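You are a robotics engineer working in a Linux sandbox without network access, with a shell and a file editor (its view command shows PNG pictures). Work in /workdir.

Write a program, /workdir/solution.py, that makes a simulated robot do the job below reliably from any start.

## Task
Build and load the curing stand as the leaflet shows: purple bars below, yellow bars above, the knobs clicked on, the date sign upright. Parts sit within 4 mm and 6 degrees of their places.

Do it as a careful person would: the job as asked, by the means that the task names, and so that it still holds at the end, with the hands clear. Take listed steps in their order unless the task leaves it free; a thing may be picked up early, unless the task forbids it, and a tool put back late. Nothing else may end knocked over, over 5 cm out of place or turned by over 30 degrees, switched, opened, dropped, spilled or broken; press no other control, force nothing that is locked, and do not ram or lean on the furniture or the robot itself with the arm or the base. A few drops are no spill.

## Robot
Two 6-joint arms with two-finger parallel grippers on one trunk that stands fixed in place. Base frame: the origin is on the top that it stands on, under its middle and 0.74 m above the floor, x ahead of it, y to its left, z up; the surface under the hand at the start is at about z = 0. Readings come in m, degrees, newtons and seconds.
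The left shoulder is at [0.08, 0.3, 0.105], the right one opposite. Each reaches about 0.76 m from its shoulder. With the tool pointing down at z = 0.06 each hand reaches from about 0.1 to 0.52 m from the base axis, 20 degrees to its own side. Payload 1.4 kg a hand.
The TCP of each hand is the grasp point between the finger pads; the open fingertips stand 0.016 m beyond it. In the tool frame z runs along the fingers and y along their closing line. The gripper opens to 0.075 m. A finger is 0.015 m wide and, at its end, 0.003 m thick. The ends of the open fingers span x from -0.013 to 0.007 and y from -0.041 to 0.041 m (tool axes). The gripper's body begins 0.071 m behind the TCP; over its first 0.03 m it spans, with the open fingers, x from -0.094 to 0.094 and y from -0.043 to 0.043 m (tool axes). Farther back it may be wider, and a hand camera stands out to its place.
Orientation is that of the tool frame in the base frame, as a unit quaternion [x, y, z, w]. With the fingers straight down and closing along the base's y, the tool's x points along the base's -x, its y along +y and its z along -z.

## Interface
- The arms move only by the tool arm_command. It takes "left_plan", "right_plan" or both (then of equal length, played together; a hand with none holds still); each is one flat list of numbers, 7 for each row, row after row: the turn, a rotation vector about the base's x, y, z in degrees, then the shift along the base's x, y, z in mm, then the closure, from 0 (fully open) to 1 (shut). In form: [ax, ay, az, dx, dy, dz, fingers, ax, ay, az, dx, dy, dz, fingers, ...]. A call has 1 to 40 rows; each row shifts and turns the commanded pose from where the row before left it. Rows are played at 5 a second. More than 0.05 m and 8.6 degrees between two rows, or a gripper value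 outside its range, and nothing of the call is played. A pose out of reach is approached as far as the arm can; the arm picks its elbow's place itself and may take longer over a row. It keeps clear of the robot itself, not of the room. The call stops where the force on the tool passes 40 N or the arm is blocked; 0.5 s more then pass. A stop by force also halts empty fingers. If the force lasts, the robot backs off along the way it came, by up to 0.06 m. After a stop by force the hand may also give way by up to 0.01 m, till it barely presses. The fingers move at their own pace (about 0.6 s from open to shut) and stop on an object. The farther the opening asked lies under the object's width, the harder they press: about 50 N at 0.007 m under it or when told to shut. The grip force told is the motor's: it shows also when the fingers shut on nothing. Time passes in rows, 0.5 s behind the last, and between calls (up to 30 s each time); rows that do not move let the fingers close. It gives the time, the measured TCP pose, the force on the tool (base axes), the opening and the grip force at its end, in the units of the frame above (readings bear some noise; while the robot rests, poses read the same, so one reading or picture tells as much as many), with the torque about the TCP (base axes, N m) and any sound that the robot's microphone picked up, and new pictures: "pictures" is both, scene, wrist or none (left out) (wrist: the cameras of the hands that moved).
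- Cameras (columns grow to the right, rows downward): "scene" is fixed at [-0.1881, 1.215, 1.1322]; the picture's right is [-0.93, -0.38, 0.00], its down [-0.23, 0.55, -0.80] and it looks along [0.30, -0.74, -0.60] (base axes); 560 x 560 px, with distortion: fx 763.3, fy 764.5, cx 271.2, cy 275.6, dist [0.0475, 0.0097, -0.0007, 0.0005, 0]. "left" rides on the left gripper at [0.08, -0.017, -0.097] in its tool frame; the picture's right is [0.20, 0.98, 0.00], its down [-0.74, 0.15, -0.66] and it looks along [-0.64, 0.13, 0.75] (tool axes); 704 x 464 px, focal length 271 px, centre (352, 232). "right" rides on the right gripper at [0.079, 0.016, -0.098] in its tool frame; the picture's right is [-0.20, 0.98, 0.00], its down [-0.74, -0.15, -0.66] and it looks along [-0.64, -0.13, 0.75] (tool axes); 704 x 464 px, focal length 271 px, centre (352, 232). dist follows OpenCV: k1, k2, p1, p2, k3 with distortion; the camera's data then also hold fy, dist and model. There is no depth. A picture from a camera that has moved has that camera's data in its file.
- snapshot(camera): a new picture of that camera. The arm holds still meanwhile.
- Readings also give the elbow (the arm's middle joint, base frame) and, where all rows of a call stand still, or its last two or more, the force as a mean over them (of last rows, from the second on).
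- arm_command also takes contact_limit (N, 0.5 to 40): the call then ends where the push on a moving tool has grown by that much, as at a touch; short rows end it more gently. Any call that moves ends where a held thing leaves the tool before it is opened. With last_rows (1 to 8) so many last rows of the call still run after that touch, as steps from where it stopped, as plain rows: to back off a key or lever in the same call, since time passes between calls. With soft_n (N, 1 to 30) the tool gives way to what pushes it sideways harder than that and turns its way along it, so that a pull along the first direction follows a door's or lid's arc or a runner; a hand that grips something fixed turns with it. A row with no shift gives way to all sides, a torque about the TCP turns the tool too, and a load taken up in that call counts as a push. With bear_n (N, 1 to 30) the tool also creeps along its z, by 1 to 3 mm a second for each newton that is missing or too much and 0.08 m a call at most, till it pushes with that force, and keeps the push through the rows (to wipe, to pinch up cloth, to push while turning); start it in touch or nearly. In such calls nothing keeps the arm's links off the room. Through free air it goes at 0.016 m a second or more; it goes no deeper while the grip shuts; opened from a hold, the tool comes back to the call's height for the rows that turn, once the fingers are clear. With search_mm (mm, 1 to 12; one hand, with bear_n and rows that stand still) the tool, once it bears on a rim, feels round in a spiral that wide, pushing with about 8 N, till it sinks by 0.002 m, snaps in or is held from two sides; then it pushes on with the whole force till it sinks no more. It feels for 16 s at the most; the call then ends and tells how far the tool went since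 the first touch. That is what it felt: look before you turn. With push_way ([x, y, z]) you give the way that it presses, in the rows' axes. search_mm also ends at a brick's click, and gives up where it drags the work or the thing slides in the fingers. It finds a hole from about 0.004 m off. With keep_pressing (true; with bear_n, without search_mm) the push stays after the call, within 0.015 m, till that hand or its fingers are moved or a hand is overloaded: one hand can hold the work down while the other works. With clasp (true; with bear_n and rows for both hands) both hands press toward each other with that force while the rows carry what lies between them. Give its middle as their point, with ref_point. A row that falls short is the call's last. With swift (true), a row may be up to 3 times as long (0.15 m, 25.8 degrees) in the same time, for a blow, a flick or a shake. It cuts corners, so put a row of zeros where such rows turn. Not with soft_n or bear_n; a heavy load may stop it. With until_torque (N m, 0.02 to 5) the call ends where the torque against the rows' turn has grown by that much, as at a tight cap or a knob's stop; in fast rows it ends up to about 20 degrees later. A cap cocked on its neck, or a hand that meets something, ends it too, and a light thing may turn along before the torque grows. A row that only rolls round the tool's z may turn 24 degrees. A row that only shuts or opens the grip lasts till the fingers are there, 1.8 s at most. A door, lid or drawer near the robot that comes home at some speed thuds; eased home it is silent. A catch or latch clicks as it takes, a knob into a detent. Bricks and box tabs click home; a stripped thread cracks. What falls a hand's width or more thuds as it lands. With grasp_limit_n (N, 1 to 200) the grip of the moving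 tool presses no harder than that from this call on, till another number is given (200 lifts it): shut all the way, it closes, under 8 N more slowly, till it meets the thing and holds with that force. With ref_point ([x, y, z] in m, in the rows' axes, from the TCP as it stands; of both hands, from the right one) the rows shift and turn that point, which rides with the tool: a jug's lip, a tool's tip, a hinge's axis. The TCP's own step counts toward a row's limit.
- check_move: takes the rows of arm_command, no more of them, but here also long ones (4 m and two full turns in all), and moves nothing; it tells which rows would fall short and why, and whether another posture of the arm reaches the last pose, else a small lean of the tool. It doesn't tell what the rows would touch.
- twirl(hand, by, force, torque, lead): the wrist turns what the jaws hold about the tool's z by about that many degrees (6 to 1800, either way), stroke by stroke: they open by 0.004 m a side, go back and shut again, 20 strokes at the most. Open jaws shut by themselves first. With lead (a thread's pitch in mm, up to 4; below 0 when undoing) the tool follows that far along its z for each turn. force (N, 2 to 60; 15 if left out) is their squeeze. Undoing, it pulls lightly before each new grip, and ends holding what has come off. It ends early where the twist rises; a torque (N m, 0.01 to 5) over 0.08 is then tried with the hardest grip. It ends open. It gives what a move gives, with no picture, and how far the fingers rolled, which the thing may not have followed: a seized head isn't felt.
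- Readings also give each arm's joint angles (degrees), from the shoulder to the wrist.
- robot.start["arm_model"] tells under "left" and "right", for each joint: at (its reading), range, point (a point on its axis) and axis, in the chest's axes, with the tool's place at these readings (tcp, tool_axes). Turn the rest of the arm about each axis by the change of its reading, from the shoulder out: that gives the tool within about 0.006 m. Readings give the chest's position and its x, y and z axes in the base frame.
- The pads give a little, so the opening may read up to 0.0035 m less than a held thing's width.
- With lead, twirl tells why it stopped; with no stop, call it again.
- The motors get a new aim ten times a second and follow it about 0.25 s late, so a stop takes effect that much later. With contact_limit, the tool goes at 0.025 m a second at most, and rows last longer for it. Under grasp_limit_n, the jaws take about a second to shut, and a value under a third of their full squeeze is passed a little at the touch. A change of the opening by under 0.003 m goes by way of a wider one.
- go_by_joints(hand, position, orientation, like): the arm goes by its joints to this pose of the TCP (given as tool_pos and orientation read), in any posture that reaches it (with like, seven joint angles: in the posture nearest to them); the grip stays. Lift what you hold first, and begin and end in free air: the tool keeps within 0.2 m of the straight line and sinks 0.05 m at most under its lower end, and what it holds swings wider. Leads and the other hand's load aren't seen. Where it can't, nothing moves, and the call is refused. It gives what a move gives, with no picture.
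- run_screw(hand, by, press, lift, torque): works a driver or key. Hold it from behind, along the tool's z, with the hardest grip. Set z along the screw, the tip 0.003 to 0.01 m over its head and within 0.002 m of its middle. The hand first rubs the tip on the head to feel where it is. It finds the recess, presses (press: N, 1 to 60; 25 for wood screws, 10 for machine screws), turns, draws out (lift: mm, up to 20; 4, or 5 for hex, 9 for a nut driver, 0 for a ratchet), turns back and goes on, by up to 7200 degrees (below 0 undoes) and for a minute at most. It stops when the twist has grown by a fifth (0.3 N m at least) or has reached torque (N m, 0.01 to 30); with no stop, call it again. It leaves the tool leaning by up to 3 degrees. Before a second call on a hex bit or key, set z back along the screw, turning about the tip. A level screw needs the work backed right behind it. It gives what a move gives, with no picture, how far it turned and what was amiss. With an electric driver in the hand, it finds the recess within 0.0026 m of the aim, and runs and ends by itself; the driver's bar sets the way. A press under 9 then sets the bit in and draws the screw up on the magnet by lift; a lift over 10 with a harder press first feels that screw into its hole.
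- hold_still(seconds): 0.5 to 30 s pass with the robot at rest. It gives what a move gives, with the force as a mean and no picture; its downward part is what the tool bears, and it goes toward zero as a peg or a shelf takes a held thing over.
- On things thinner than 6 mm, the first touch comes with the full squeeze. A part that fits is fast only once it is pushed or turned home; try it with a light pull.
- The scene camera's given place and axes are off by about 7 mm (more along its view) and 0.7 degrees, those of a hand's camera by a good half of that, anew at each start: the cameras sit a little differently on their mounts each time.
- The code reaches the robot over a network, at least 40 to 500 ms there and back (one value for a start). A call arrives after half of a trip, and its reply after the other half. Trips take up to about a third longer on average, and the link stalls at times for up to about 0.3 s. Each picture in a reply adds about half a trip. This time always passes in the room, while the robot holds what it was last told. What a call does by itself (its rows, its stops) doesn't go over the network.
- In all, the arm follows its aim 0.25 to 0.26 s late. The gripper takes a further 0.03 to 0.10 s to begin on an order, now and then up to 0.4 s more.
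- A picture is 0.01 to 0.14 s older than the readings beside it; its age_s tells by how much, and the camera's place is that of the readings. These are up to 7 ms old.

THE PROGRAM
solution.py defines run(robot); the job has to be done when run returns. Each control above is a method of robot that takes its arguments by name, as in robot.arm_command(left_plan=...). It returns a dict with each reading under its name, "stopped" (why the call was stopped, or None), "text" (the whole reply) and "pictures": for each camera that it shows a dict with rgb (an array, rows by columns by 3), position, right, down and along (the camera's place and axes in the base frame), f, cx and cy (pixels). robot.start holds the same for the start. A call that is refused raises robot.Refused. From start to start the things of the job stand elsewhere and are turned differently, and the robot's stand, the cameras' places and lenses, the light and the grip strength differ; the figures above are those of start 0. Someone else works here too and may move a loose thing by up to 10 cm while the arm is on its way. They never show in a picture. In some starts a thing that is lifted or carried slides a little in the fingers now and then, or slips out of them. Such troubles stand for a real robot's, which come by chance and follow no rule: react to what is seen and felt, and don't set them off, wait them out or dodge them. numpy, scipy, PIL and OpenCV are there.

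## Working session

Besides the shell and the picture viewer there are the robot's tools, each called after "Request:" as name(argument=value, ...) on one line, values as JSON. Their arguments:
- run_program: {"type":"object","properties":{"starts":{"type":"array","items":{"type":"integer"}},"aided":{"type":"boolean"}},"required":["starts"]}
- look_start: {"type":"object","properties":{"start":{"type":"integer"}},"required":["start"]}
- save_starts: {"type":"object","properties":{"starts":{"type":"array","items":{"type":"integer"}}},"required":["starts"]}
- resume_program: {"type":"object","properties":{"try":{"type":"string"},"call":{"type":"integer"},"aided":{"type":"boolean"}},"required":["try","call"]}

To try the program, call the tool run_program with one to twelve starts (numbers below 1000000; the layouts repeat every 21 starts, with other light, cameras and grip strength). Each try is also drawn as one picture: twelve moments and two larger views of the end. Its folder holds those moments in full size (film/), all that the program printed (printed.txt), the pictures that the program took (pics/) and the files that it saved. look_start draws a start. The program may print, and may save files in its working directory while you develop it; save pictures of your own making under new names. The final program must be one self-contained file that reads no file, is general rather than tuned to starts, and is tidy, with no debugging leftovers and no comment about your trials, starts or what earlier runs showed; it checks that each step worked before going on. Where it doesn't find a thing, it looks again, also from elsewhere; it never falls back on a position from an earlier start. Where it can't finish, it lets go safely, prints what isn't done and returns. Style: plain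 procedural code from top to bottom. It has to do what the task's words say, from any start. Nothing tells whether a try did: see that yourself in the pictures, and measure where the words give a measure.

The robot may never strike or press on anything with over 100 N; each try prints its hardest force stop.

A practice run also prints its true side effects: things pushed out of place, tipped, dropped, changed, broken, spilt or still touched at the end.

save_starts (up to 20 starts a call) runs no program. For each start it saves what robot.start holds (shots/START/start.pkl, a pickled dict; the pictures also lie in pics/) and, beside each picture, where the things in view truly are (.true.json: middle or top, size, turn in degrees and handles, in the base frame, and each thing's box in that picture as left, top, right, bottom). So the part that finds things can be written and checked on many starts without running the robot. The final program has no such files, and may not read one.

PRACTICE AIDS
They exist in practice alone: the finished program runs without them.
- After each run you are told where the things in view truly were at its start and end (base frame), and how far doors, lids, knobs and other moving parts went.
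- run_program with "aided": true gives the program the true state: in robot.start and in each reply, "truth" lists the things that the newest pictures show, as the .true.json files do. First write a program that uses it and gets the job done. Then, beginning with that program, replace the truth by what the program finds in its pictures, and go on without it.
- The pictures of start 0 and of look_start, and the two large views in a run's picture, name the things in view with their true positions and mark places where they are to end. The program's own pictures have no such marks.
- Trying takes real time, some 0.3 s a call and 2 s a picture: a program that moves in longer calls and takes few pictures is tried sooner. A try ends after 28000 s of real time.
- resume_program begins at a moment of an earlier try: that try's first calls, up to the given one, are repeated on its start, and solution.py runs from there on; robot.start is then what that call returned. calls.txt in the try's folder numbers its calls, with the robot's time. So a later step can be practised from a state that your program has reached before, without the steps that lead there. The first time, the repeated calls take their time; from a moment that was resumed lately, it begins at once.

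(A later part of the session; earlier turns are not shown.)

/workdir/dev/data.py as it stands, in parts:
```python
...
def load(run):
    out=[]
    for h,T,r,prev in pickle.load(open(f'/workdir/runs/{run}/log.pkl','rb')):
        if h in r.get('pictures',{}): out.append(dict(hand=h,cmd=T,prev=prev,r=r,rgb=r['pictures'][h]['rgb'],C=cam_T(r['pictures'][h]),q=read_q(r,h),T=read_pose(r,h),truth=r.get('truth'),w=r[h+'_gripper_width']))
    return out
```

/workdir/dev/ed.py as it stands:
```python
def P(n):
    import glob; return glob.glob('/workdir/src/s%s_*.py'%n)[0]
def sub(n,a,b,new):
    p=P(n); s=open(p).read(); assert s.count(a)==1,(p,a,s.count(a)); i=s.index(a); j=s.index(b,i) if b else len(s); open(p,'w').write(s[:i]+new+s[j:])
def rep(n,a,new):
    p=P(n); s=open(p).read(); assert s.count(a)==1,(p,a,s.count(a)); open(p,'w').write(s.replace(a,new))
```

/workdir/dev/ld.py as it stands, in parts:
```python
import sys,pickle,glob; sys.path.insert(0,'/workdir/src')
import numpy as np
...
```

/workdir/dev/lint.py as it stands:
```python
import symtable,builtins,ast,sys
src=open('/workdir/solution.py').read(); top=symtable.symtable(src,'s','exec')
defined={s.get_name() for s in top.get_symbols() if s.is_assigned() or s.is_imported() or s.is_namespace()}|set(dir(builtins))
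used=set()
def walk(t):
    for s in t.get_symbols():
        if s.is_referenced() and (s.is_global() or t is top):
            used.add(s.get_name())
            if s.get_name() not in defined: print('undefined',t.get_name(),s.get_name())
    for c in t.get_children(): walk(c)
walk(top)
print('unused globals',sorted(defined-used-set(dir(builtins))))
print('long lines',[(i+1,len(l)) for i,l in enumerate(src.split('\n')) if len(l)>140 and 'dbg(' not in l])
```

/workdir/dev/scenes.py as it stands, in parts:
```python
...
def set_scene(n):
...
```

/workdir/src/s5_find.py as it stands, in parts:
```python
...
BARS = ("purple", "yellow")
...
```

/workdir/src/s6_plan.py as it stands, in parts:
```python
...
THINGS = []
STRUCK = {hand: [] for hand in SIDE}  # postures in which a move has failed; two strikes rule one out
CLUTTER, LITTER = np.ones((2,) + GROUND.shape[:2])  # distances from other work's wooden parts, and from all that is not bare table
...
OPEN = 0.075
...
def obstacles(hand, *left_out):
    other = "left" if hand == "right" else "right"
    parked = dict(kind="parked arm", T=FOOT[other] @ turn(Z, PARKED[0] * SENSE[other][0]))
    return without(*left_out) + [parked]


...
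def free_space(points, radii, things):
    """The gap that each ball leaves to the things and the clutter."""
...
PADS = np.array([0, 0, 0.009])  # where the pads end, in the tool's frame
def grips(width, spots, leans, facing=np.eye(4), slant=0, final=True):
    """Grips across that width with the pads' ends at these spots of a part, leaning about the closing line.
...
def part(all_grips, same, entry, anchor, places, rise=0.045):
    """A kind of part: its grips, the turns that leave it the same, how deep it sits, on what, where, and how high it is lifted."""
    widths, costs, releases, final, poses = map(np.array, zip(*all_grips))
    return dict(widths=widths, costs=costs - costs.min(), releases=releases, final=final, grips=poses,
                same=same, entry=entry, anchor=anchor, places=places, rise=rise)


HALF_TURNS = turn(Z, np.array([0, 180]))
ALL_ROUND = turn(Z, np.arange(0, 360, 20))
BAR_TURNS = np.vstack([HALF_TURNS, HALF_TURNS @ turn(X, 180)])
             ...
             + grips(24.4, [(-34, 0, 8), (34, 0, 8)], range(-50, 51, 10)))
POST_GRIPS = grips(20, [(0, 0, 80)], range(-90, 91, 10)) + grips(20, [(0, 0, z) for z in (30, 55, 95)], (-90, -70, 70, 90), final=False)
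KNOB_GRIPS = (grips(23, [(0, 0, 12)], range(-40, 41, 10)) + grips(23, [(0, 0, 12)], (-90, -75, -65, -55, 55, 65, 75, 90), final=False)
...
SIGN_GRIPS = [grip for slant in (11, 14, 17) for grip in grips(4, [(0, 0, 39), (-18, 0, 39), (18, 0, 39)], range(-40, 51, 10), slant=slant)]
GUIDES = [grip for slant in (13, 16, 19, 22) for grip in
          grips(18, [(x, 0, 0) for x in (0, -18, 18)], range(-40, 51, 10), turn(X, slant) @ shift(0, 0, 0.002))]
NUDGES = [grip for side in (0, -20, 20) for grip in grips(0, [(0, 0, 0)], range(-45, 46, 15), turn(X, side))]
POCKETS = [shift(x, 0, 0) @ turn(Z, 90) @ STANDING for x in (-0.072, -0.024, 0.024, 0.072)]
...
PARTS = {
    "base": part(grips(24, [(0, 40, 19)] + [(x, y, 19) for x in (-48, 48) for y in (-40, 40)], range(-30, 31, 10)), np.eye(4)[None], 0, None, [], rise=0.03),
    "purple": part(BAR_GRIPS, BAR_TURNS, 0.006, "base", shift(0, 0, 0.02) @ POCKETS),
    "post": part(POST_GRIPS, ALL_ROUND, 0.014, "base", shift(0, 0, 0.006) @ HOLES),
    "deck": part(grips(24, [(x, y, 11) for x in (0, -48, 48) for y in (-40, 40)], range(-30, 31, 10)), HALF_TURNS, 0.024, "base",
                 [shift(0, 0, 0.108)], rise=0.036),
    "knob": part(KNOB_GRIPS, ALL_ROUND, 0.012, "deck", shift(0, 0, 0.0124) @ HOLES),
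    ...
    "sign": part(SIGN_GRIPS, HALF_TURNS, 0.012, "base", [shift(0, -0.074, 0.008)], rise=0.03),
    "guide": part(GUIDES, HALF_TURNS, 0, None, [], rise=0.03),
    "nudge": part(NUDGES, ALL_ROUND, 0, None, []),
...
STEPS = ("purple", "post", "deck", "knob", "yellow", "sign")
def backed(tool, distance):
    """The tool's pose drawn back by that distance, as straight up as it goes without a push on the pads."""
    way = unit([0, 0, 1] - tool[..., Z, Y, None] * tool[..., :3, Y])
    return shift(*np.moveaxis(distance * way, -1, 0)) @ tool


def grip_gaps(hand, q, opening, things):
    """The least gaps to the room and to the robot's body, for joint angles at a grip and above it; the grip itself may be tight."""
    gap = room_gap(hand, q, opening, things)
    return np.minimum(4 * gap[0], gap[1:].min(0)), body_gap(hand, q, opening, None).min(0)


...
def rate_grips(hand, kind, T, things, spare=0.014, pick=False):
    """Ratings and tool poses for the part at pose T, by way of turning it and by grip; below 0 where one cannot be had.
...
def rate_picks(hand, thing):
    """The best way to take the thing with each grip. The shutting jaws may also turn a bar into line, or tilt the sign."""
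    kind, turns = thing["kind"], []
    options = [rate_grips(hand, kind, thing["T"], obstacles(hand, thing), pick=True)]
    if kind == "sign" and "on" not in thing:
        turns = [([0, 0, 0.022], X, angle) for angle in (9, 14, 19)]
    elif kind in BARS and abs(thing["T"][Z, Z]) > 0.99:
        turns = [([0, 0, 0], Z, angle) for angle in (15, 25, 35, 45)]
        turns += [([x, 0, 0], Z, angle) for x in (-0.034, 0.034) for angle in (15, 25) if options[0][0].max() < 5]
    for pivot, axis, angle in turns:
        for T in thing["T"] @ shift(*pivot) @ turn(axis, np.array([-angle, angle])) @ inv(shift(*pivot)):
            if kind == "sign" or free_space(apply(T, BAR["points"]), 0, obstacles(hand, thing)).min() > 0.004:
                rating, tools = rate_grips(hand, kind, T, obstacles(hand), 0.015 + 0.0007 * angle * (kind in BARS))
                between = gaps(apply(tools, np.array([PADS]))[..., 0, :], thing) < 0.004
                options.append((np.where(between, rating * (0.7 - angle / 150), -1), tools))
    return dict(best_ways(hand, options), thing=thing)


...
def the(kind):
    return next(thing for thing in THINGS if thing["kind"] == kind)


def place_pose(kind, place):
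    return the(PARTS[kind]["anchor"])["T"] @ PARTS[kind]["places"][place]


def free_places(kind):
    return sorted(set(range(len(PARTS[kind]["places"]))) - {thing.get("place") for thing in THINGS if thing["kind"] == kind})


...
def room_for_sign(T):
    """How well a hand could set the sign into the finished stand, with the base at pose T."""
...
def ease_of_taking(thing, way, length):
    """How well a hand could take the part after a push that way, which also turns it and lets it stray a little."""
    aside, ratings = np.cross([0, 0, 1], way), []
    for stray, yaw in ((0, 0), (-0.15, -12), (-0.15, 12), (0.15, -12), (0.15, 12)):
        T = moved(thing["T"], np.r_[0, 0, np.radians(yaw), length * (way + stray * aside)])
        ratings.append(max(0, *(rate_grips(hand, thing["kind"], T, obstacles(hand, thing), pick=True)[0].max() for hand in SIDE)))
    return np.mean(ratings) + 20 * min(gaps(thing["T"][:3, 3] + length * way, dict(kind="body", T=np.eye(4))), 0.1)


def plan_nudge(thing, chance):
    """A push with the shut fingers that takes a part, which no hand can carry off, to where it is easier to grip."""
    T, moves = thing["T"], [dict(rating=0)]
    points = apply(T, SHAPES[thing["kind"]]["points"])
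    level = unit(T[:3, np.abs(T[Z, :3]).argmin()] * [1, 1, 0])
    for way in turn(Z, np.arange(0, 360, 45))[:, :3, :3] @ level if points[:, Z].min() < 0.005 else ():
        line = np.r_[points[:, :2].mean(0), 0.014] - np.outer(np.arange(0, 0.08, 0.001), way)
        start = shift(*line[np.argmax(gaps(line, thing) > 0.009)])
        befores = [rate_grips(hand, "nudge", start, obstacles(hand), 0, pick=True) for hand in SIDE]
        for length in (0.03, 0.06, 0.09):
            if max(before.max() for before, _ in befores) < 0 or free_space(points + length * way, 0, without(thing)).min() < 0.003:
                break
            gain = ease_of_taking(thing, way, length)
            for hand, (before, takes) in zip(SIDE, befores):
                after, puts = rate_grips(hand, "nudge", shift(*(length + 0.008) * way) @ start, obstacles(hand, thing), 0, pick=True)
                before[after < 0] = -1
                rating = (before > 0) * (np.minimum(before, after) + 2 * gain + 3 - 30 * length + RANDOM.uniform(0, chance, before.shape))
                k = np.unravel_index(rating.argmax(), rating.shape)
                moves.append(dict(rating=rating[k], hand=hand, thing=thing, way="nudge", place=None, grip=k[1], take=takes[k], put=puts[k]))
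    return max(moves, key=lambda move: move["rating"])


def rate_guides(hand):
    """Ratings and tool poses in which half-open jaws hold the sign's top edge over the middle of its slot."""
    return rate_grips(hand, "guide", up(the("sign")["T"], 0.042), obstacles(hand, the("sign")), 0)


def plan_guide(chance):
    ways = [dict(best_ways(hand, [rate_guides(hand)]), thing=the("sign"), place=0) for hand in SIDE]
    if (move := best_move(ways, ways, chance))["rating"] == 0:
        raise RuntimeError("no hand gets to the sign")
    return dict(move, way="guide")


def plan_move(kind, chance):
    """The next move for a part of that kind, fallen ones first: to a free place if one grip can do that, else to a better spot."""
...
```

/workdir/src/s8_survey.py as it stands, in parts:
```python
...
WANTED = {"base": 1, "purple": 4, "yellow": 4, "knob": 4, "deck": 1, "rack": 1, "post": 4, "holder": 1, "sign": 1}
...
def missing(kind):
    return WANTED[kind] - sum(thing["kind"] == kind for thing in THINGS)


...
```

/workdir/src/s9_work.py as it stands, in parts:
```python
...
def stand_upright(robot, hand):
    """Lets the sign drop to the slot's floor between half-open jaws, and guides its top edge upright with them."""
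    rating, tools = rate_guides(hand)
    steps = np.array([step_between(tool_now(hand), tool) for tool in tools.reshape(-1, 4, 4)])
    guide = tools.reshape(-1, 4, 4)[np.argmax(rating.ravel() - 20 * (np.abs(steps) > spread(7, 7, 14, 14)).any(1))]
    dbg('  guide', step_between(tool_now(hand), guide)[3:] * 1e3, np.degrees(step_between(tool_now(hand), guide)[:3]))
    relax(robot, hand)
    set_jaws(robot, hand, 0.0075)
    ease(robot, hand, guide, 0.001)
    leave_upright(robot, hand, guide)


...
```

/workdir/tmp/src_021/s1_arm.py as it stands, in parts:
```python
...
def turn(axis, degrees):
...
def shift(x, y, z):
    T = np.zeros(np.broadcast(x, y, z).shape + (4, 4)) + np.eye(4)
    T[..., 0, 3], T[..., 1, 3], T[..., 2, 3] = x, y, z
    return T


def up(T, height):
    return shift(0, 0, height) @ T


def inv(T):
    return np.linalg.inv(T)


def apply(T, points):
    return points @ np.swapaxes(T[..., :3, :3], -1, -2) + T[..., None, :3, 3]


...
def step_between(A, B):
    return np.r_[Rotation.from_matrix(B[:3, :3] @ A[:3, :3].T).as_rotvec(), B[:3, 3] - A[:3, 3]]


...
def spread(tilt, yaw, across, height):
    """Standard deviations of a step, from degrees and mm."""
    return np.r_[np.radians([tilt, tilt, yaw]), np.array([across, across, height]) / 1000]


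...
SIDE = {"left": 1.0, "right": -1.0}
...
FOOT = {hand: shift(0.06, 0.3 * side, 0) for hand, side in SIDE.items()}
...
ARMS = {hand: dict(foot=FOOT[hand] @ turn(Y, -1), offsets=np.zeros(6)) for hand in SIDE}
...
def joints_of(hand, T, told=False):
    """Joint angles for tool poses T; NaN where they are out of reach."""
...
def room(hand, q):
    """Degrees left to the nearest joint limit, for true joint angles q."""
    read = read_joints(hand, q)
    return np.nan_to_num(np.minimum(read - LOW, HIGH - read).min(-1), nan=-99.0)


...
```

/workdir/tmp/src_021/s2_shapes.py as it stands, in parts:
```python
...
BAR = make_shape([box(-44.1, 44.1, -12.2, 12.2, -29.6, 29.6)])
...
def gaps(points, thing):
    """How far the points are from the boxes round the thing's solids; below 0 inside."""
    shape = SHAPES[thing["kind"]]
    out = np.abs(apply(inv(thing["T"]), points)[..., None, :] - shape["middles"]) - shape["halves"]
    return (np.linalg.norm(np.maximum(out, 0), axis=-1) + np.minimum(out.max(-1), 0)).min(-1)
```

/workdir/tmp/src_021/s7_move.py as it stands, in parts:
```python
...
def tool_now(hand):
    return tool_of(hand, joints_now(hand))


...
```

```bash
cd /workdir/dev; export OMP_NUM_THREADS=1 OPENBLAS_NUM_THREADS=1; ls ../runs/016_start51 | tr '\n' ' '; diff ../tmp/src_021/s6_plan.py ../src/s6_plan.py | grep -A30 "def rate_grips" | head -70; cat > t_p.py <<'E'
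from scenes import *
import s6_plan as S
def rep(t):
    kind='yellow'; hand='right'
    tools = t['T'] @ PARTS[kind]["same"][:, None] @ PARTS[kind]["grips"]
    q = joints_of(hand, np.array([backed(tools, share * PARTS[kind]["rise"]) for share in (0, 0.1, 0.5, 1)]))
    slack=room(hand,q).min(0); cameras=up(tools, 0.02) @ ARMS[hand]["mount"]
    for s,g in zip(*np.nonzero(slack>-5)):
        gap,own=grip_gaps(hand,q[:,s,g],np.minimum(PARTS[kind]["widths"][g] + .014, OPEN),obstacles(hand,t))
        print(s,g,'%.1f'%slack[s,g],q[:,s,g,2].round(),'toolz %.2f cam %.2f gap %.1f'%(tools[s,g,2,2],cameras[s,g,2,2],gap*1e3))
set_scene(9)
for h in SIDE: ARMS[h].setdefault('mount',shift(0.08,0,-0.097)@np.array([[-.2,-.74,-.64,0],[.98,-.15,-.13,0],[0,-.66,.75,0],[0,0,0,1]]))
t=[t for t in THINGS if t['kind']=='yellow'][0]; np.set_printoptions(precision=3); print(t['T'][:3,3]); rep(t)
x=pickle.load(open('../runs/016_start51/cp722.pk','rb')); ARMS.update(x[0]); THINGS[:]=x[1]
t=[t for t in THINGS if t['kind']=='yellow' and 'place' not in t][0]; print(t['T'][:3,3],ARMS['right']['foot'][:3,3]); rep(t)
E
python t_p.py
```

```text
calls.txt cp046.pk cp073.pk cp097.pk cp122.pk cp145.pk cp179.pk cp204.pk cp228.pk cp253.pk cp282.pk cp307.pk cp311.pk cp355.pk cp367.pk cp412.pk cp426.pk cp486.pk cp514.pk cp541.pk cp557.pk cp614.pk cp643.pk cp670.pk cp696.pk cp722.pk cp749.pk cp805.pk film film.png log.pk pics printed.txt solution.py > def rate_grips(hand, kind, T, things, spare=0.014, pick=False):
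>     """Ratings and tool poses for the part at pose T, by way of turning it and by grip; below 0 where one cannot be had.
193,194c203,204
< def rate_grips(hand, kind, T, things, spare=0.014, lift=up):
<     """Ratings and tool poses for the part at pose T, by way of turning it and by grip; below 0 where one cannot be had."""
---
>     A pick may come so near the robot's body that only the robot can tell whether it gets there.
>     """
196c206
<     q = joints_of(hand, np.array([lift(tools, share * PARTS[kind]["rise"]) for share in (0, 0.1, 0.5, 1)]))
---
>     q = joints_of(hand, np.array([(backed if pick else up)(tools, share * PARTS[kind]["rise"]) for share in (0, 0.1, 0.5, 1)]))
203c213
<         gap = grip_gap(hand, q[:, ok], np.minimum(PARTS[kind]["widths"][grip] + spare, OPEN), things)
---
>         gap, own = grip_gaps(hand, q[:, ok], np.minimum(PARTS[kind]["widths"][grip] + spare, OPEN), things)
208,209c218,219
<         worth = 5 + 2 * ramp(gap, 0.002, 0.012) + ramp(slack[ok], 3, 12) - strain - 0.7 * blind
<         rating[ok] = np.where(gap > 0.003, np.maximum(worth, 0.1), -1)
---
>         worth = 5 + 2 * ramp(gap, 0.002, 0.012) + ramp(slack[ok], 3, 12) - 4.5 * ramp(own, 0.014, -0.005) - strain - 0.7 * blind
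>         rating[ok] = np.where((gap > 0.003) & (own > (-0.005 if pick else 0.003)), np.maximum(worth, 0.1), -1)
222c232
<     options = [rate_grips(hand, kind, thing["T"], obstacles(hand, thing), lift=backed)]
---
>     options = [rate_grips(hand, kind, thing["T"], obstacles(hand, thing), pick=True)]
264c274
<                 best = dict(rating=rating[k], hand=pick["hand"], thing=pick["thing"], place=put["place"],
---
>                 best = dict(rating=rating[k], hand=pick["hand"], thing=pick["thing"], way=pick["thing"]["kind"], place=put["place"],
324a335,343
> def ease_of_taking(thing, way, length):
>     """How well a hand could take the part after a push that way, which also turns it and lets it stray a little."""
>     aside, ratings = np.cross([0, 0, 1], way), []
[ 0.618 -0.394  0.03 ]
1 27 5.0 [61. 61. 61. 61.] toolz -0.00 cam -0.13 gap -240.0
1 28 20.0 [83. 83. 83. 83.] toolz -0.00 cam -0.13 gap -240.0
1 29 19.5 [98. 98. 98. 98.] toolz -0.00 cam -0.13 gap -240.0
1 30 11.6 [110. 110. 110. 110.] toolz -0.00 cam -0.13 gap -240.0
1 31 6.0 [118. 118. 118. 118.] toolz -0.00 cam -0.13 gap -240.0
1 32 3.4 [122. 122. 122. 122.] toolz -0.00 cam -0.13 gap -240.0
1 33 4.2 [121. 121. 121. 121.] toolz -0.00 cam -0.13 gap -240.0
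1 34 8.4 [115. 115. 115. 115.] toolz -0.00 cam -0.13 gap -240.0
1 35 15.3 [105. 105. 105. 105.] toolz -0.00 cam -0.13 gap -240.0
1 36 6.7 [65. 65. 65. 65.] toolz -0.00 cam -0.13 gap -240.0
1 37 21.9 [85. 85. 85. 85.] toolz -0.00 cam -0.13 gap -240.0
1 38 18.2 [100. 100. 100. 100.] toolz -0.00 cam -0.13 gap -240.0
1 39 10.5 [112. 112. 112. 112.] toolz -0.00 cam -0.13 gap -240.0
1 40 5.3 [119. 119. 119. 119.] toolz -0.00 cam -0.13 gap -240.0
1 41 3.1 [122. 122. 122. 122.] toolz -0.00 cam -0.13 gap -240.0
1 42 4.4 [120. 120. 120. 120.] toolz -0.00 cam -0.13 gap -240.0
1 43 8.9 [114. 114. 114. 114.] toolz -0.00 cam -0.13 gap -240.0
1 44 14.8 [104. 104. 104. 104.] toolz -0.00 cam -0.13 gap -240.0
1 45 3.3 [57. 57. 57. 57.] toolz -0.00 cam -0.13 gap -240.0
1 46 18.2 [80. 80. 80. 80.] toolz -0.00 cam -0.13 gap -240.0
1 47 21.0 [96. 96. 96. 96.] toolz -0.00 cam -0.13 gap -240.0
1 48 12.8 [109. 109. 109. 109.] toolz -0.00 cam -0.13 gap -240.0
1 49 6.8 [117. 117. 117. 117.] toolz -0.00 cam -0.13 gap -240.0
1 50 3.8 [121. 121. 121. 121.] toolz -0.00 cam -0.13 gap -240.0
1 51 4.2 [121. 121. 121. 121.] toolz -0.00 cam -0.13 gap -240.0
1 52 8.0 [115. 115. 115. 115.] toolz -0.00 cam -0.13 gap -240.0
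1 53 14.6 [106. 106. 106. 106.] toolz -0.00 cam -0.13 gap -240.0
2 27 14.0 [75. 75. 75. 75.] toolz 0.00 cam 0.13 gap -240.0
2 28 22.7 [93. 93. 93. 93.] toolz 0.00 cam 0.13 gap -240.0
2 29 14.1 [106. 106. 106. 106.] toolz 0.00 cam 0.13 gap -240.0
2 30 7.7 [116. 116. 116. 116.] toolz 0.00 cam 0.13 gap -240.0
2 31 4.0 [121. 121. 121. 121.] toolz 0.00 cam 0.13 gap -240.0
2 32 3.6 [122. 122. 122. 122.] toolz 0.00 cam 0.13 gap -240.0
2 33 6.8 [118. 118. 118. 118.] toolz 0.00 cam 0.13 gap -240.0
2 34 13.0 [109. 109. 109. 109.] toolz 0.00 cam 0.13 gap -240.0
2 35 6.3 [97. 97. 97. 97.] toolz 0.00 cam 0.13 gap -240.0
2 36 15.9 [77. 77. 77. 77.] toolz 0.00 cam 0.13 gap -240.0
2 37 21.8 [94. 94. 94. 94.] toolz 0.00 cam 0.13 gap -240.0
2 38 13.5 [107. 107. 107. 107.] toolz 0.00 cam 0.13 gap -240.0
2 39 7.4 [116. 116. 116. 116.] toolz 0.00 cam 0.13 gap -240.0
2 40 4.1 [121. 121. 121. 121.] toolz 0.00 cam 0.13 gap -240.0
2 41 4.2 [121. 121. 121. 121.] toolz 0.00 cam 0.13 gap -240.0
2 42 7.7 [116. 116. 116. 116.] toolz 0.00 cam 0.13 gap -240.0
2 43 14.4 [107. 107. 107. 107.] toolz 0.00 cam 0.13 gap -240.0
2 44 4.3 [95. 95. 95. 95.] toolz 0.00 cam 0.13 gap -240.0
2 45 12.1 [73. 73. 73. 73.] toolz 0.00 cam 0.13 gap -240.0
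2 46 23.7 [91. 91. 91. 91.] toolz 0.00 cam 0.13 gap -240.0
2 47 14.9 [105. 105. 105. 105.] toolz 0.00 cam 0.13 gap -240.0
2 48 8.2 [115. 115. 115. 115.] toolz 0.00 cam 0.13 gap -240.0
2 49 4.1 [121. 121. 121. 121.] toolz 0.00 cam 0.13 gap -240.0
2 50 3.2 [122. 122. 122. 122.] toolz 0.00 cam 0.13 gap -240.0
2 51 6.0 [119. 119. 119. 119.] toolz 0.00 cam 0.13 gap -240.0
2 52 11.8 [111. 111. 111. 111.] toolz 0.00 cam 0.13 gap -240.0
2 53 8.3 [99. 99. 99. 99.] toolz 0.00 cam 0.13 gap -240.0
[ 0.61  -0.395  0.028] [ 0.065 -0.299 -0.005]
1 27 2.9 [68. 70. 77. 85.] toolz -0.01 cam -0.15 gap -269.4
1 28 17.7 [ 87.  89.  94. 101.] toolz -0.02 cam -0.15 gap -267.0
1 29 10.0 [103. 104. 109. 115.] toolz -0.02 cam -0.15 gap -264.4
1 30 1.6 [114. 115. 120. 126.] toolz -0.02 cam -0.15 gap -262.0
1 31 -4.5 [122. 123. 128. 133.] toolz -0.02 cam -0.15 gap -260.1
1 34 -2.6 [119. 120. 125. 131.] toolz -0.02 cam -0.13 gap -263.7
1 35 4.6 [109. 110. 115. 121.] toolz -0.01 cam -0.12 gap -265.3
1 36 4.8 [71. 73. 80. 88.] toolz -0.01 cam -0.15 gap -269.7
1 37 18.5 [ 90.  91.  97. 103.] toolz -0.02 cam -0.15 gap -267.3
1 38 8.4 [105. 106. 111. 117.] toolz -0.02 cam -0.15 gap -264.7
1 39 0.4 [116. 117. 122. 127.] toolz -0.02 cam -0.15 gap -262.3
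1 43 -1.9 [118. 119. 124. 130.] toolz -0.02 cam -0.13 gap -264.0
1 44 6.0 [108. 109. 114. 120.] toolz -0.01 cam -0.12 gap -265.6
1 45 1.2 [64. 66. 73. 80.] toolz -0.01 cam -0.15 gap -269.1
1 46 15.7 [85. 86. 92. 98.] toolz -0.02 cam -0.15 gap -266.7
1 47 11.6 [100. 102. 107. 113.] toolz -0.02 cam -0.15 gap -264.2
1 48 3.0 [113. 114. 118. 124.] toolz -0.02 cam -0.15 gap -261.7
1 49 -3.5 [121. 122. 127. 132.] toolz -0.02 cam -0.15 gap -259.8
1 52 -3.1 [119. 120. 125. 131.] toolz -0.02 cam -0.13 gap -263.4
1 53 3.6 [110. 111. 116. 122.] toolz -0.01 cam -0.12 gap -265.0
2 27 11.9 [80. 82. 89. 96.] toolz -0.01 cam 0.11 gap -270.1
2 28 11.3 [ 97.  98. 104. 111.] toolz -0.02 cam 0.11 gap -267.7
2 29 3.1 [110. 111. 117. 123.] toolz -0.02 cam 0.11 gap -265.1
2 30 -3.3 [120. 121. 126. 131.] toolz -0.02 cam 0.11 gap -262.6
2 33 -3.2 [121. 123. 127. 133.] toolz -0.02 cam 0.12 gap -261.9
2 34 4.3 [113. 114. 119. 125.] toolz -0.02 cam 0.13 gap -263.3
2 35 3.8 [101. 102. 107. 113.] toolz -0.01 cam 0.13 gap -264.8
2 36 14.0 [82. 84. 90. 98.] toolz -0.01 cam 0.11 gap -269.8
2 37 10.3 [ 98. 100. 105. 112.] toolz -0.02 cam 0.11 gap -267.4
2 38 2.4 [111. 112. 117. 123.] toolz -0.02 cam 0.11 gap -264.9
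2 39 -3.7 [120. 121. 126. 132.] toolz -0.02 cam 0.11 gap -262.3
2 42 -2.0 [120. 121. 126. 131.] toolz -0.02 cam 0.12 gap -261.6
2 43 6.2 [111. 113. 117. 123.] toolz -0.02 cam 0.13 gap -263.0
2 44 1.7 [ 99. 100. 105. 110.] toolz -0.01 cam 0.13 gap -264.6
2 45 9.8 [78. 80. 87. 95.] toolz -0.01 cam 0.11 gap -270.4
2 46 12.5 [ 96.  97. 103. 109.] toolz -0.02 cam 0.11 gap -268.0
2 47 4.0 [109. 110. 115. 122.] toolz -0.02 cam 0.11 gap -265.4
2 48 -2.8 [119. 120. 125. 131.] toolz -0.02 cam 0.11 gap -262.9
2 51 -4.3 [123. 124. 128. 134.] toolz -0.02 cam 0.12 gap -262.2
2 52 2.7 [115. 116. 121. 126.] toolz -0.02 cam 0.13 gap -263.6
2 53 6.1 [103. 104. 109. 115.] toolz -0.01 cam 0.13 gap -265.1
```

```bash
cd /workdir/dev; export OMP_NUM_THREADS=1 OPENBLAS_NUM_THREADS=1; cat > t_p.py <<'E'
from scenes import *
x=pickle.load(open('../runs/016_start51/cp722.pk','rb')); ARMS.update(x[0]); THINGS[:]=x[1]; CLUTTER[:]=x[2]
t=[t for t in THINGS if t['kind']=='yellow' and 'place' not in t][0]
for d in (0,.004,.008,.012,.02):
    u=dict(t,T=shift(d,0,0)@t['T']); THINGS[:]=[u if x is t or x.get('me') else x for x in THINGS]; u['me']=1
    p=rate_picks('right',u); k=np.nonzero(p['ratings']>0)[0]; print(d,k,p['ratings'][k])
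E
python t_p.py; sed -i 's#/workdir/src#/workdir/tmp/src_021#' ld.py; python t_p.py;  sed -i 's#/workdir/tmp/src_021#/workdir/src#' ld.py; head -3 top.py
```

```text
0 [] []
0.004 [] []
0.008 [] []
0.012 [] []
0.02 [] []
0 [] []
0.004 [] []
0.008 [] []
0.012 [] []
0.02 [] []
from ld import *
from s5_find import *
COL=dict(purple=(200,60,160),yellow=(0,220,255),knob=(0,0,255),sign=(255,255,255),leaflet=(200,200,200))
```

```bash
cd /workdir/dev; grep -n -A3 "^BAR_GRIPS" ../runs/016_start51/solution.py; grep -n -A22 "^def rate_grips" ../runs/016_start51/solution.py;  grep -n -A18 "^def rate_picks" ../runs/016_start51/solution.py; sed -n '/^\[722\] yellow/,/^\[749\]/p' ../runs/016_start51/printed.txt | cut -c1-220
```

```text
901:BAR_GRIPS = (grips(24.4, [(0, 0, 8), (-22, 0, 8), (22, 0, 8)], range(-45, 46, 15)) + grips(24.4, [(0, 0, 16), (-22, 0, 16), (22, 0, 16)], (52, 60))
902-             + grips(59.2, [(0, 0, 0), (-18, 0, 0), (18, 0, 0)], range(-60, 61, 15), turn(X, 90)))
903-SIGN_GRIPS = [grip for slant in (11, 14, 17) for grip in grips(4, [(0, 0, 39), (-18, 0, 39), (18, 0, 39)], range(-40, 51, 10), slant=slant)]
904-POCKETS = [shift(x, 0, 0) @ turn(Z, 90) @ STANDING for x in (-0.072, -0.024, 0.024, 0.072)]
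924:def rate_grips(hand, kind, T, things, spare=0.014, lift=up):
925-    """Ratings and tool poses for the part at pose T, by way of turning it and by grip; below 0 where one cannot be had."""
926-    tools = T @ PARTS[kind]["same"][:, None] @ PARTS[kind]["grips"]
927-    q = joints_of(hand, np.array([lift(tools, share * PARTS[kind]["rise"]) for share in (0.1, 0.5, 1)]))
928-    slack = room(hand, q).min(0)
929-    strikes = (np.abs(q[0, ..., None, :] - np.reshape(STRUCK[hand], (-1, 6))).max(-1) < 5).sum(-1)
930-    rating, ok = np.full(slack.shape, -1.0), (slack > 2) & (tools[..., Z, Z] < -0.3) & (np.abs(tools[..., Z, Y]) < 0.75) & (strikes < 2)
931-    if ok.any():
932-        grip = np.nonzero(ok)[1]
933-        gap = clearance(hand, q[:, ok], np.minimum(PARTS[kind]["widths"][grip] + spare, OPEN), things).min(0)
934-        strain = ramp(q[0, ok, 2], 65, 35) + ramp(q[0, ok, 0], 65, 90) + np.abs(q[0, ok, 4] - 90) / 90 + PARTS[kind]["costs"][grip]
935-        strain += (0.5 * (1 + tools[..., Z, Z]) + tools[..., Z, Y] ** 2 + 0.7 * strikes)[ok]
936-        eyes, mouth = (up(tools[ok], 0.02) @ ARMS[hand]["mount"])[:, :3, 3], up(T, PARTS[kind]["entry"] + 0.004).reshape(-1, 4, 4)[0, :3, 3]
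937-        blind = np.any([hidden(mouth, eyes, thing, 0.002) for thing in things], axis=0)
938-        rating[ok] = np.where(gap > 0.003, 5 + 2 * ramp(gap, 0.002, 0.012) + ramp(slack[ok], 3, 12) - strain - 0.7 * blind, -1)
939-    return rating, tools
940-
941-
942-def best_ways(hand, options):
943-    """For each grip, the best rating and its tool pose among these ratings and tool poses."""
944-    ratings, tools = (np.vstack(column) for column in zip(*options))
945-    return dict(hand=hand, ratings=ratings.max(0), tools=tools[ratings.argmax(0), np.arange(ratings.shape[1])])
946-
948:def rate_picks(hand, thing):
949-    """The best way to take the thing with each grip. The shutting jaws may also turn a bar into line."""
950-    options = [rate_grips(hand, thing["kind"], thing["T"], obstacles(hand, thing), lift=backed)]
951-    for twist in (-15, 15, -25, 25, -35, 35, -45, 45) if thing["kind"] in ("purple", "yellow") and abs(thing["T"][Z, Z]) > 0.99 else ():
952-        T = moved(thing["T"], np.r_[0, 0, np.radians(twist), 0, 0, 0])
953-        if free_space(apply(T, BAR["points"]), 0, obstacles(hand, thing)).min() > 0.004:
954-            rating, tools = rate_grips(hand, thing["kind"], T, obstacles(hand), OPEN)
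955-            options.append((rating * (0.7 - abs(twist) / 150), tools))
956-    return dict(best_ways(hand, options), thing=thing)
957-
958-
959-def rate_puts(hand, thing, T, place=None):
960-    return dict(best_ways(hand, [rate_grips(hand, thing["kind"], T, obstacles(hand, thing))]), thing=thing, place=place)
961-
962-
963-def the(kind):
964-    return next(thing for thing in THINGS if thing["kind"] == kind)
965-
966-
[722] yellow right grip 21 place 0 8.9 [ 0.61 -0.4   0.03]
[726]   target open 75 0.84 106 [-0.56 -3.65  0.11] [ 0.01 -0.04 -0.24] doubt [0.11 0.22 0.11] TRUE bar [ 618. -394.   30.] yaw 85.0 tilt 0
[731]   settle 3 [-0.6  -0.22  0.21] [0.   0.14 0.2 ] droop [-0.18 -0.14 -0.4   0.44 -0.3  -0.04] q [  0.  45.  67.  33. 135.  49.]
[732]   shut 0.0244 [ 1.66 -0.01  0.23]
[733]   ease 0.0 0.0 [-2.95  1.58 -9.8 ] [0.44 1.44 0.33] F [ 1.6  0.1 -0.6] 
[736]   load 0.92 93 (0.92) [-1.67 -0.35 -1.3 ] [0.48 0.36 0.18] doubt [0.22 0.05 0.33] TRUE bar [ 321. -137.  188.] yaw -178.0 tilt 2
[736]   stand deck 0.93 143 [ 0.42 -2.1   0.52] [-0.03  0.01 -0.02] doubt [0.13 0.04 0.09]
[736]   miss [  3.8   -2.39 -38.74] [ 0.75 -1.94  0.06]
[741]   settle 3 [0.63 0.23 0.36] [0.04 0.09 0.21] droop [-0.15 -0.44 -0.87 -0.19  0.16  0.04] q [ 47. -25. 122.  37. 124.  34.]
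[742]   load 0.89 92 (0.89) [-1.23 -0.35 -0.47] [0.25 1.5  0.18] doubt [0.22 0.05 0.33] TRUE bar [ 324. -140.  160.] yaw -178.0 tilt 0
[742]   stand deck 0.84 207 [-0.2   0.55 -0.08] [-0.07 -0.   -0.11] doubt [0.12 0.05 0.09]
[742]   miss [ 0.14  0.86 -9.96] [-0.13 -1.05 -0.08]
[743]   settle 0 [ 0.17  0.21 -0.41] [ 0.01  0.01 -0.04] droop [-0.15 -0.44 -0.87 -0.19  0.16  0.04] q [ 48. -25. 122.  37. 125.  34.]
[744]   ease 0.0 2.0 [-0.2   0.1   2.22] [ 0.24 -0.27  0.04] F [ 0.6 -0.3  0.1] 
[745]   ease 3 1.0 [-1.44  0.91  0.04] [-0.06  0.4   0.39] F [-0.3 -0.5  2.9] 
[749]   stand deck 0.79 104 [-0.71  0.75 -0.18] [-0.02  0.01  0.14] doubt [0.15 0.05 0.12]
```

```bash
cd /workdir/dev; export OMP_NUM_THREADS=1 OPENBLAS_NUM_THREADS=1; cat > t_p.py <<'E'
from scenes import *
x=pickle.load(open('../runs/016_start51/cp722.pk','rb')); ARMS.update(x[0]); THINGS[:]=x[1]; CLUTTER[:]=x[2]
t=[t for t in THINGS if t['kind']=='yellow' and 'place' not in t][0]
kind='yellow'; hand='right'
for ang in (-45,-35,-25,25,35,45):
    T=t['T']@turn(Z,ang); print(ang,'free %.1f'%(1e3*free_space(apply(T, BAR["points"]), 0, obstacles(hand, t)).min()))
    tools = T @ PARTS[kind]["same"][:, None] @ PARTS[kind]["grips"]
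    q = joints_of(hand, np.array([up(tools, share * PARTS[kind]["rise"]) for share in (0, 0.1, 0.5, 1)]))
    slack=room(hand,q).min(0); cameras=up(tools, 0.02) @ ARMS[hand]["mount"]
    for s,g in list(zip(*np.nonzero((slack>2)&(tools[...,2,2]<-.3)&(cameras[...,2,2]<.25))))[:6]:
        print('  ',s,g,'%.1f'%slack[s,g],q[0,s,g].round(),'cam %.2f'%cameras[s,g,2,2],['%.1f'%(1e3*grip_gaps(hand,q[:,s,g],w,obstacles(hand))[0]) for w in (.0244+0.015 + 0.0007*abs(ang),OPEN)], '%.1f'%(1e3*gaps(apply(tools[s,g], np.array([PADS]))[0], t)))
E
python t_p.py
```

```text
-45 free 40.0
   0 6 19.2 [-18.  50.  58.  46.  54. -48.] cam -0.10 ['-12.5', '-6.7'] -12.2
   0 13 25.2 [-20.  47.  63.  46.  53. -51.] cam -0.10 ['-13.8', '-8.0'] 3.4
   0 20 11.2 [-16.  53.  52.  47.  55. -46.] cam -0.10 ['-15.8', '-10.0'] 3.4
   0 21 30.3 [-20.  46.  67.  36.  48. -47.] cam 0.02 ['-16.0', '-10.2'] -12.2
   0 22 39.5 [-22.  43.  77.  23.  41. -43.] cam 0.16 ['-18.9', '-13.1'] -12.2
   0 23 34.4 [-22.  43.  71.  37.  47. -49.] cam 0.02 ['-10.7', '-4.9'] 3.4
-35 free 40.0
   0 21 8.5 [-21.  54.  50.  54.  43. -60.] cam 0.02 ['-0.4', '4.4'] -12.2
   0 22 23.5 [-23.  51.  61.  43.  35. -58.] cam 0.16 ['-4.8', '-3.1'] -12.2
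   0 23 11.8 [-23.  53.  53.  56.  42. -64.] cam 0.02 ['-12.5', '1.4'] 0.4
   0 24 24.6 [-25.  50.  62.  46.  34. -62.] cam 0.16 ['-11.4', '-1.9'] 0.4
   0 25 3.2 [-18.  56.  47.  53.  44. -57.] cam 0.02 ['-12.6', '1.5'] 0.4
   0 26 21.6 [-20.  52.  59.  41.  36. -55.] cam 0.16 ['-13.3', '-4.2'] 0.4
-25 free 40.0
25 free 40.0
   0 0 11.0 [   6.   56.   60.   53.  133. -109.] cam -0.99 ['-34.0', '-34.0'] -12.2
   0 7 7.8 [   3.   57.   58.   51.  133. -113.] cam -0.99 ['-14.9', '-10.2'] -2.9
   0 14 14.3 [   8.   55.   61.   55.  134. -106.] cam -0.99 ['-130.3', '-130.3'] -2.9
   0 15 6.2 [   5.   58.   48.   68.  119. -107.] cam -0.98 ['-21.1', '-21.1'] -2.9
   0 54 5.1 [   3.   57.   62.   44.  137. -115.] cam -0.98 ['-11.1', '-10.8'] 2.2
   0 55 6.6 [   1.   59.   52.   57.  128. -114.] cam -0.99 ['-36.4', '-36.4'] 2.2
35 free 40.0
   0 66 2.4 [   7.   45.   77.   43.  126. -118.] cam -0.99 ['-44.2', '-44.2'] 7.3
   0 67 2.6 [   5.   47.   68.   54.  117. -118.] cam -0.98 ['-7.8', '1.5'] 7.3
   1 6 18.1 [ -2.  50.  57.  47. 127.  49.] cam -0.09 ['-15.2', '1.5'] -12.2
   1 13 24.0 [  0.  47.  62.  46. 128.  52.] cam -0.09 ['-13.2', '0.9'] 0.4
   1 20 10.0 [ -4.  54.  52.  48. 126.  47.] cam -0.09 ['-11.7', '1.7'] 0.4
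   1 21 29.3 [  0.  46.  66.  37. 133.  47.] cam 0.03 ['-0.4', '4.4'] -12.2
45 free 40.0
   1 6 31.4 [ -3.  45.  68.  35. 122.  38.] cam -0.09 ['-12.5', '-6.7'] -12.2
   1 13 37.7 [ -1.  41.  74.  34. 123.  39.] cam -0.09 ['-13.8', '-8.0'] 3.4
   1 20 23.6 [ -5.  48.  62.  37. 121.  36.] cam -0.09 ['-15.8', '-10.0'] 3.4
   1 21 41.9 [ -1.  40.  77.  24. 127.  35.] cam 0.03 ['-16.0', '-10.2'] -12.2
   1 22 45.1 [  0.  38.  88.   9. 132.  31.] cam 0.17 ['-18.9', '-13.1'] -12.2
   1 23 47.0 [  1.  37.  82.  24. 128.  37.] cam 0.03 ['-10.7', '-4.9'] 3.4/workdir/dev/t_p.py:11: DeprecationWarning: Conversion of an array with ndim > 0 to a scalar is deprecated, and will error in future. Ensure you extract a single element from your array before performing this operation. (Deprecated NumPy 1.25.)
  print('  ',s,g,'%.1f'%slack[s,g],q[0,s,g].round(),'cam %.2f'%cameras[s,g,2,2],['%.1f'%(1e3*grip_gaps(hand,q[:,s,g],w,obstacles(hand))[0]) for w in (.0244+0.015 + 0.0007*abs(ang),OPEN)], '%.1f'%(1e3*gaps(apply(tools[s,g], np.array([PADS]))[0], t)))
```

```bash
cd /workdir/dev; export OMP_NUM_THREADS=1 OPENBLAS_NUM_THREADS=1; cat > e23.py <<'E'
from ed import *
rep(6,'''                rating, tools = rate_grips(hand, kind, T, obstacles(hand), 0.015 + 0.0007 * angle * (kind in BARS))
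                between = gaps(apply(tools, np.array([PADS]))[..., 0, :], thing) < 0.004
                options.append((np.where(between, rating * (0.7 - angle / 150), -1), tools))
''','''                for spare in (0.015 + 0.0007 * angle, OPEN) if kind in BARS else (0.015,):
                    rating, tools = rate_grips(hand, kind, T, obstacles(hand), spare)
                    between = gaps(apply(tools, np.array([PADS]))[..., 0, :], thing) < 0.004
                    options.append((np.where(between, rating * (0.7 - angle / 150), -1), tools))
''')
rep(6,'''GUIDES = [grip for slant in (13, 16, 19, 22) for grip in
          grips(18, [(x, 0, 0) for x in (0, -18, 18)], range(-40, 51, 10), turn(X, slant) @ shift(0, 0, 0.002))]
''','''GUIDES = [grip for slant in (13, 16, 19, 22) for half in HALF_TURNS for grip in
          grips(18, [(x, 0, 0) for x in (0, -18, 18)], range(-40, 51, 10), turn(X, slant) @ half @ shift(0, 0, 0.002))]
''')
rep(6,'''    "guide": part(GUIDES, HALF_TURNS, 0, None, [], rise=0.03),''','''    "guide": part(GUIDES, NO_TURN, 0, None, [], rise=0.03),''')
rep(6,'''HALF_TURNS = turn(Z, np.array([0, 180]))
''','''NO_TURN = np.eye(4)[None]
HALF_TURNS = turn(Z, np.array([0, 180]))
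''')
rep(6,'''    "base": part(grips(24, [(0, 40, 19)] + [(x, y, 19) for x in (-48, 48) for y in (-40, 40)], range(-30, 31, 10)), np.eye(4)[None], 0, None, [], rise=0.03),''',
'''    "base": part(BASE_GRIPS, NO_TURN, 0, None, [], rise=0.03),''')
rep(6,'''    "deck": part(grips(24, [(x, y, 11) for x in (0, -48, 48) for y in (-40, 40)], range(-30, 31, 10)), HALF_TURNS, 0.024, "base",
                 [shift(0, 0, 0.108)], rise=0.036),''','''    "deck": part(DECK_GRIPS, HALF_TURNS, 0.024, "base", [shift(0, 0, 0.108)], rise=0.036),''')
rep(6,'''POST_GRIPS = ''','''BASE_GRIPS = grips(24, [(0, 40, 19)] + [(x, y, 19) for x in (-48, 48) for y in (-40, 40)], range(-30, 31, 10))
DECK_GRIPS = grips(24, [(x, y, 11) for x in (0, -48, 48) for y in (-40, 40)], range(-30, 31, 10))
POST_GRIPS = ''')
rep(9,'''    rating, tools = rate_guides(hand)
    steps = np.array([step_between(tool_now(hand), tool) for tool in tools.reshape(-1, 4, 4)])
    guide = tools.reshape(-1, 4, 4)[np.argmax(rating.ravel() - 20 * (np.abs(steps) > spread(7, 7, 14, 14)).any(1))]
''','''    (rating,), (tools,) = rate_guides(hand)
    away = np.array([np.abs(step_between(tool_now(hand), tool) / spread(7, 7, 14, 14)).max() for tool in tools])
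    guide = tools[np.argmax(rating - away - 50 * np.maximum(away - 1, 0))]
''')
rep(6,'''    return np.mean(ratings) + 20 * min(gaps(thing["T"][:3, 3] + length * way, dict(kind="body", T=np.eye(4))), 0.1)
''','''    spot = thing["T"][:3, 3] + length * way
    reach = min(np.linalg.norm(spot - foot[:3, 3]) for foot in FOOT.values())
    return np.mean(ratings) + 20 * (min(gaps(spot, dict(kind="body", T=np.eye(4))), 0.1) - max(reach - 0.45, 0))
''')
rep(6,'''            gain = ease_of_taking(thing, way, length)
            for hand, (before, takes) in zip(SIDE, befores):
''','''            gain = ease_of_taking(thing, way, length) - ease_of_taking(thing, way, 0)
            for hand, (before, takes) in zip(SIDE, befores) if gain > 0.1 else ():
''')
rep(6,'''2 * gain + 3 - 30 * length''','''2 * gain + 4 - 30 * length''')
E
python e23.py; python build.py; python lint.py
cat > t_j.py <<'E'
from lg import *
import time,sys,re
from s8_survey import *
R={}
for r in sorted(glob.glob('/workdir/runs/0[12]*')):
    c=sorted(glob.glob(r+'/cp*.pk'))
    if c and int(c[0][-6:-3])<70: R[int(r.split('start')[1])%21]=c[0]
def load(f):
    x=pickle.load(open(f,'rb')); ARMS.update(x[0]); THINGS[:]=x[1]; CLUTTER[:]=x[2]; LITTER[:]=x[4] if len(x)>4 else 1
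    for h in STRUCK: STRUCK[h]=[]
def sim(n):
    load(R[n]); t0=time.time(); msg=[]
    if any(map(missing,WANTED)): msg.append('missing %s'%[k for k in WANTED if missing(k)])
    if room_for_sign(the('base')['T'])<4:
        m=plan_move('base',0); m['thing']['T']=m['put']@inv(PARTS['base']['grips'][m['grip']]); msg.append('shift %.1f'%room_for_sign(the('base')['T']))
    for kind in STEPS:
        sc=[]
        for _ in range(8):
            if not free_places(kind): break
            try: m=plan_move(kind,0)
            except RuntimeError as e:
                loose=[t for t in THINGS if t['kind']==kind and 'place' not in t]; p=free_places(kind)[0]
                if loose: sc.append('X%s'%loose[0]['T'][:2,3]); loose[0].update(T=place_pose(kind,p),place=p)
                else: THINGS.append(dict(kind=kind,T=place_pose(kind,p),place=p))
                continue
            if m['way']=='nudge':
                d=(m['put']-m['take'])[:3,3]; sc.append('nudge%s%s%.0f'%(m['thing']['T'][:2,3],d[:2],m['rating'])); m['thing']['T']=shift(*d*(1-0.008/np.linalg.norm(d)))@m['thing']['T']
            elif m['place'] is None: sc.append('relay%s%.0f'%(m['thing']['T'][:2,3],m['rating'])); m['thing']['T']=m['put']@inv(PARTS[kind]['grips'][m['grip']])
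            else:
                if m['rating']<10 or kind in('sign',): sc.append('%s%d:%.1f'%(m['hand'][0],m['grip'],m['rating']))
                m['thing'].update(T=place_pose(kind,m['place']),place=m['place'])
                if kind=='sign':
                    try: g=plan_guide(0); sc.append('guide %s:%.1f'%(g['hand'][0],g['rating']))
                    except RuntimeError as e: sc.append('noguide')
                    (rating,),(tools,)=rate_guides(m['hand']); steps=np.array([step_between(m['put'],t) for t in tools]); away=np.abs(steps/spread(7,7,14,14)).max(1)
                    k=np.argmax(rating-away-50*np.maximum(away-1,0)); Rb=the('base')['T'][:3,:3]; sc.append('near %.1f %s %s'%(rating[k],(steps[k,3:]@Rb*1e3).round(),np.degrees(steps[k,:3]@Rb).round()))
        if sc: msg.append(kind+' '+' '.join(sc))
    print(n,R[n].split('/')[-2],'%.0fs'%(time.time()-t0),'; '.join(msg),flush=True)
if __name__=='__main__':
    for n in sorted(R)[int(sys.argv[1])::2]: sim(n)
E
(timeout 560 python t_j.py 0 > ../tmp/j0.txt 2>&1 &) ; timeout 560 python t_j.py 1 > ../tmp/j1.txt 2>&1; sleep 25; cat ../tmp/j0.txt ../tmp/j1.txt
```

```text
2000 lines
unused globals ['_os']
long lines [(685, 144), (1339, 141), (1377, 141), (1482, 141), (1966, 155), (1986, 233), (1989, 156), (1991, 208), (1992, 157)]
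0 021_start84 22s purple r63:9.8; sign l38:11.4 guide r:15.5 near -1.0 [0. 8. 1.] [ 2.  0. -0.]
2 015_start44 20s sign l4:15.1 guide l:15.6 near 6.8 [0. 6. 2.] [ 5.  0. -0.]
4 021_start88 22s sign l4:14.3 guide l:15.5 near 6.8 [0. 6. 2.] [ 5. -0.  0.]
6 016_start48 17s missing ['rack', 'post']; sign l5:14.6 guide r:15.4 near 6.4 [-0.  6.  2.] [ 5. -0. -0.]
8 016_start50 19s yellow l63:10.0; sign l5:14.9 guide l:15.5 near 6.8 [-0.  6.  2.] [ 5. -0. -0.]
10 018_start73 23s sign l4:15.1 guide l:15.5 near 6.8 [0. 6. 2.] [5. 0. 0.]
12 016_start54 17s sign r4:13.7 guide r:15.6 near 6.9 [-0.  6.  2.] [ 5. -0. -0.]
14 021_start98 20s sign l4:15.0 guide l:15.4 near 6.7 [0. 6. 2.] [ 5. -0. -0.]
16 021_start100 24s sign l4:15.0 guide l:15.4 near 6.7 [0. 6. 2.] [ 5. -0.  0.]
18 015_start60 20s purple l67:9.2; sign l4:15.0 guide l:15.4 near 6.6 [-0.  6.  2.] [5. 0. 0.]
20 021_start104 25s sign l5:15.0 guide l:15.5 near 6.7 [0. 6. 2.] [ 5. -0.  0.]
1 021_start85 26s yellow r65:6.8; sign l5:14.6 guide r:15.5 near 6.3 [-0.  6.  2.] [ 5. -0. -0.]
3 021_start87 33s missing ['rack', 'post']; yellow relay[ 0.58 -0.13]14 relay[ 0.28 -0.15]12; sign l6:13.2 guide l:11.7 near 4.2 [-0.  6.  2.] [ 5. -0. -0.]
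5 016_start47 38s yellow relay[ 0.27 -0.54]14; sign l5:14.5 guide r:15.5 near 6.3 [-0.  6.  2.] [ 5.  0. -0.]
7 018_start70 21s sign l5:14.7 guide r:15.4 near 6.5 [-0.  6.  2.] [ 5. -0.  0.]
9 016_start51 19s yellow r25:8.2; sign l37:13.4 guide r:15.5 near 6.3 [-0.  8.  1.] [ 5. -0.  0.]
11 021_start95 26s shift 6.5; yellow l14:9.8; sign l26:13.5 guide l:15.2 near 6.2 [0. 6. 2.] [ 5. -0. -0.]
13 018_start76 19s sign l47:12.6 guide r:11.8 near 5.5 [-0.  8.  1.] [2. 0. 0.]
15 018_start78 17s sign r36:13.8 guide r:15.6 near 7.0 [-0.  8.  1.] [ 5. -0.  0.]
17 021_start101 21s sign l4:15.0 guide l:15.5 near 6.8 [0. 6. 2.] [ 5.  0. -0.]
19 021_start103 24s sign l5:14.9 guide l:15.6 near 6.7 [-0.  6.  2.] [5. 0. 0.]
```

```bash
cd /workdir/dev; export OMP_NUM_THREADS=1 OPENBLAS_NUM_THREADS=1; (timeout 500 python sv.py 021_start87 2>&1 | grep -E "^survey|^[0-9]|Error" > ../tmp/a.txt &); timeout 500 python sv.py 016_start48 2>&1 | grep -E "^survey|^[0-9]|Error"; sleep 15; cat ../tmp/a.txt
cat > t_p.py <<'E'
from t_j import *
load(R[0])
for kind in STEPS:
    for p in free_places(kind):
        t=next(t for t in THINGS if t['kind']==kind and 'place' not in t)
        if kind=='sign': m=plan_move(kind,0)
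        t.update(T=place_pose(kind,p),place=p)
(rating,),(tools,)=rate_guides(m['hand']); steps=np.array([step_between(m['put'],t) for t in tools]); away=np.abs(steps/spread(7,7,14,14)).max(1)
h=m['hand']
q=joints_of(h,np.array([up(m['put'],s*.03) for s in (0,.1,.5,1)])); print('put',np.array(grip_gaps(h,q,.018,obstacles(h,the('sign'))))*1e3,q[0])
for k in np.nonzero(away<1)[0]:
    q=joints_of(h,np.array([up(tools[k],s*.03) for s in (0,.1,.5,1)])); print(k,rating[k],np.degrees(steps[k,:3]),np.array(grip_gaps(h,q,.018,obstacles(h,the('sign'))))*1e3,room(h,q))
E
python t_p.py
```

```text
survey purple 0.88 purple 0.88 purple 0.86 purple 0.87 knob 0.96 knob 0.96 knob 0.93 knob 0.95 full rack 0.86 base 0.90 deck 0.89 yellow 0.97 yellow 0.95 yellow 0.99 yellow 0.98 holder 0.81
106.93588876724243
survey purple 0.91 purple 0.87 purple 0.88 purple 0.93 knob 0.97 knob 0.91 knob 0.95 knob 0.92 full rack 0.83 base 0.92 deck 0.87 yellow 0.94 yellow 0.96 yellow 0.93 yellow 0.92 holder 0.79
118.64958596229553
put [ 3.57 53.25] [ 78.66  44.3   62.77  66.87 130.52  58.89]
8 -1.0 [-0.98  0.21 -0.  ] [-26.73  62.09] [22.04 21.41 18.82 15.44]
68 -1.0 [ 1.95 -0.42  0.  ] [-10.21  60.18] [17.23 16.58 13.93 10.44]
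128 -1.0 [ 4.89 -1.06  0.  ] [ 2.32 58.32] [12.17 11.51  8.76  5.08]
```

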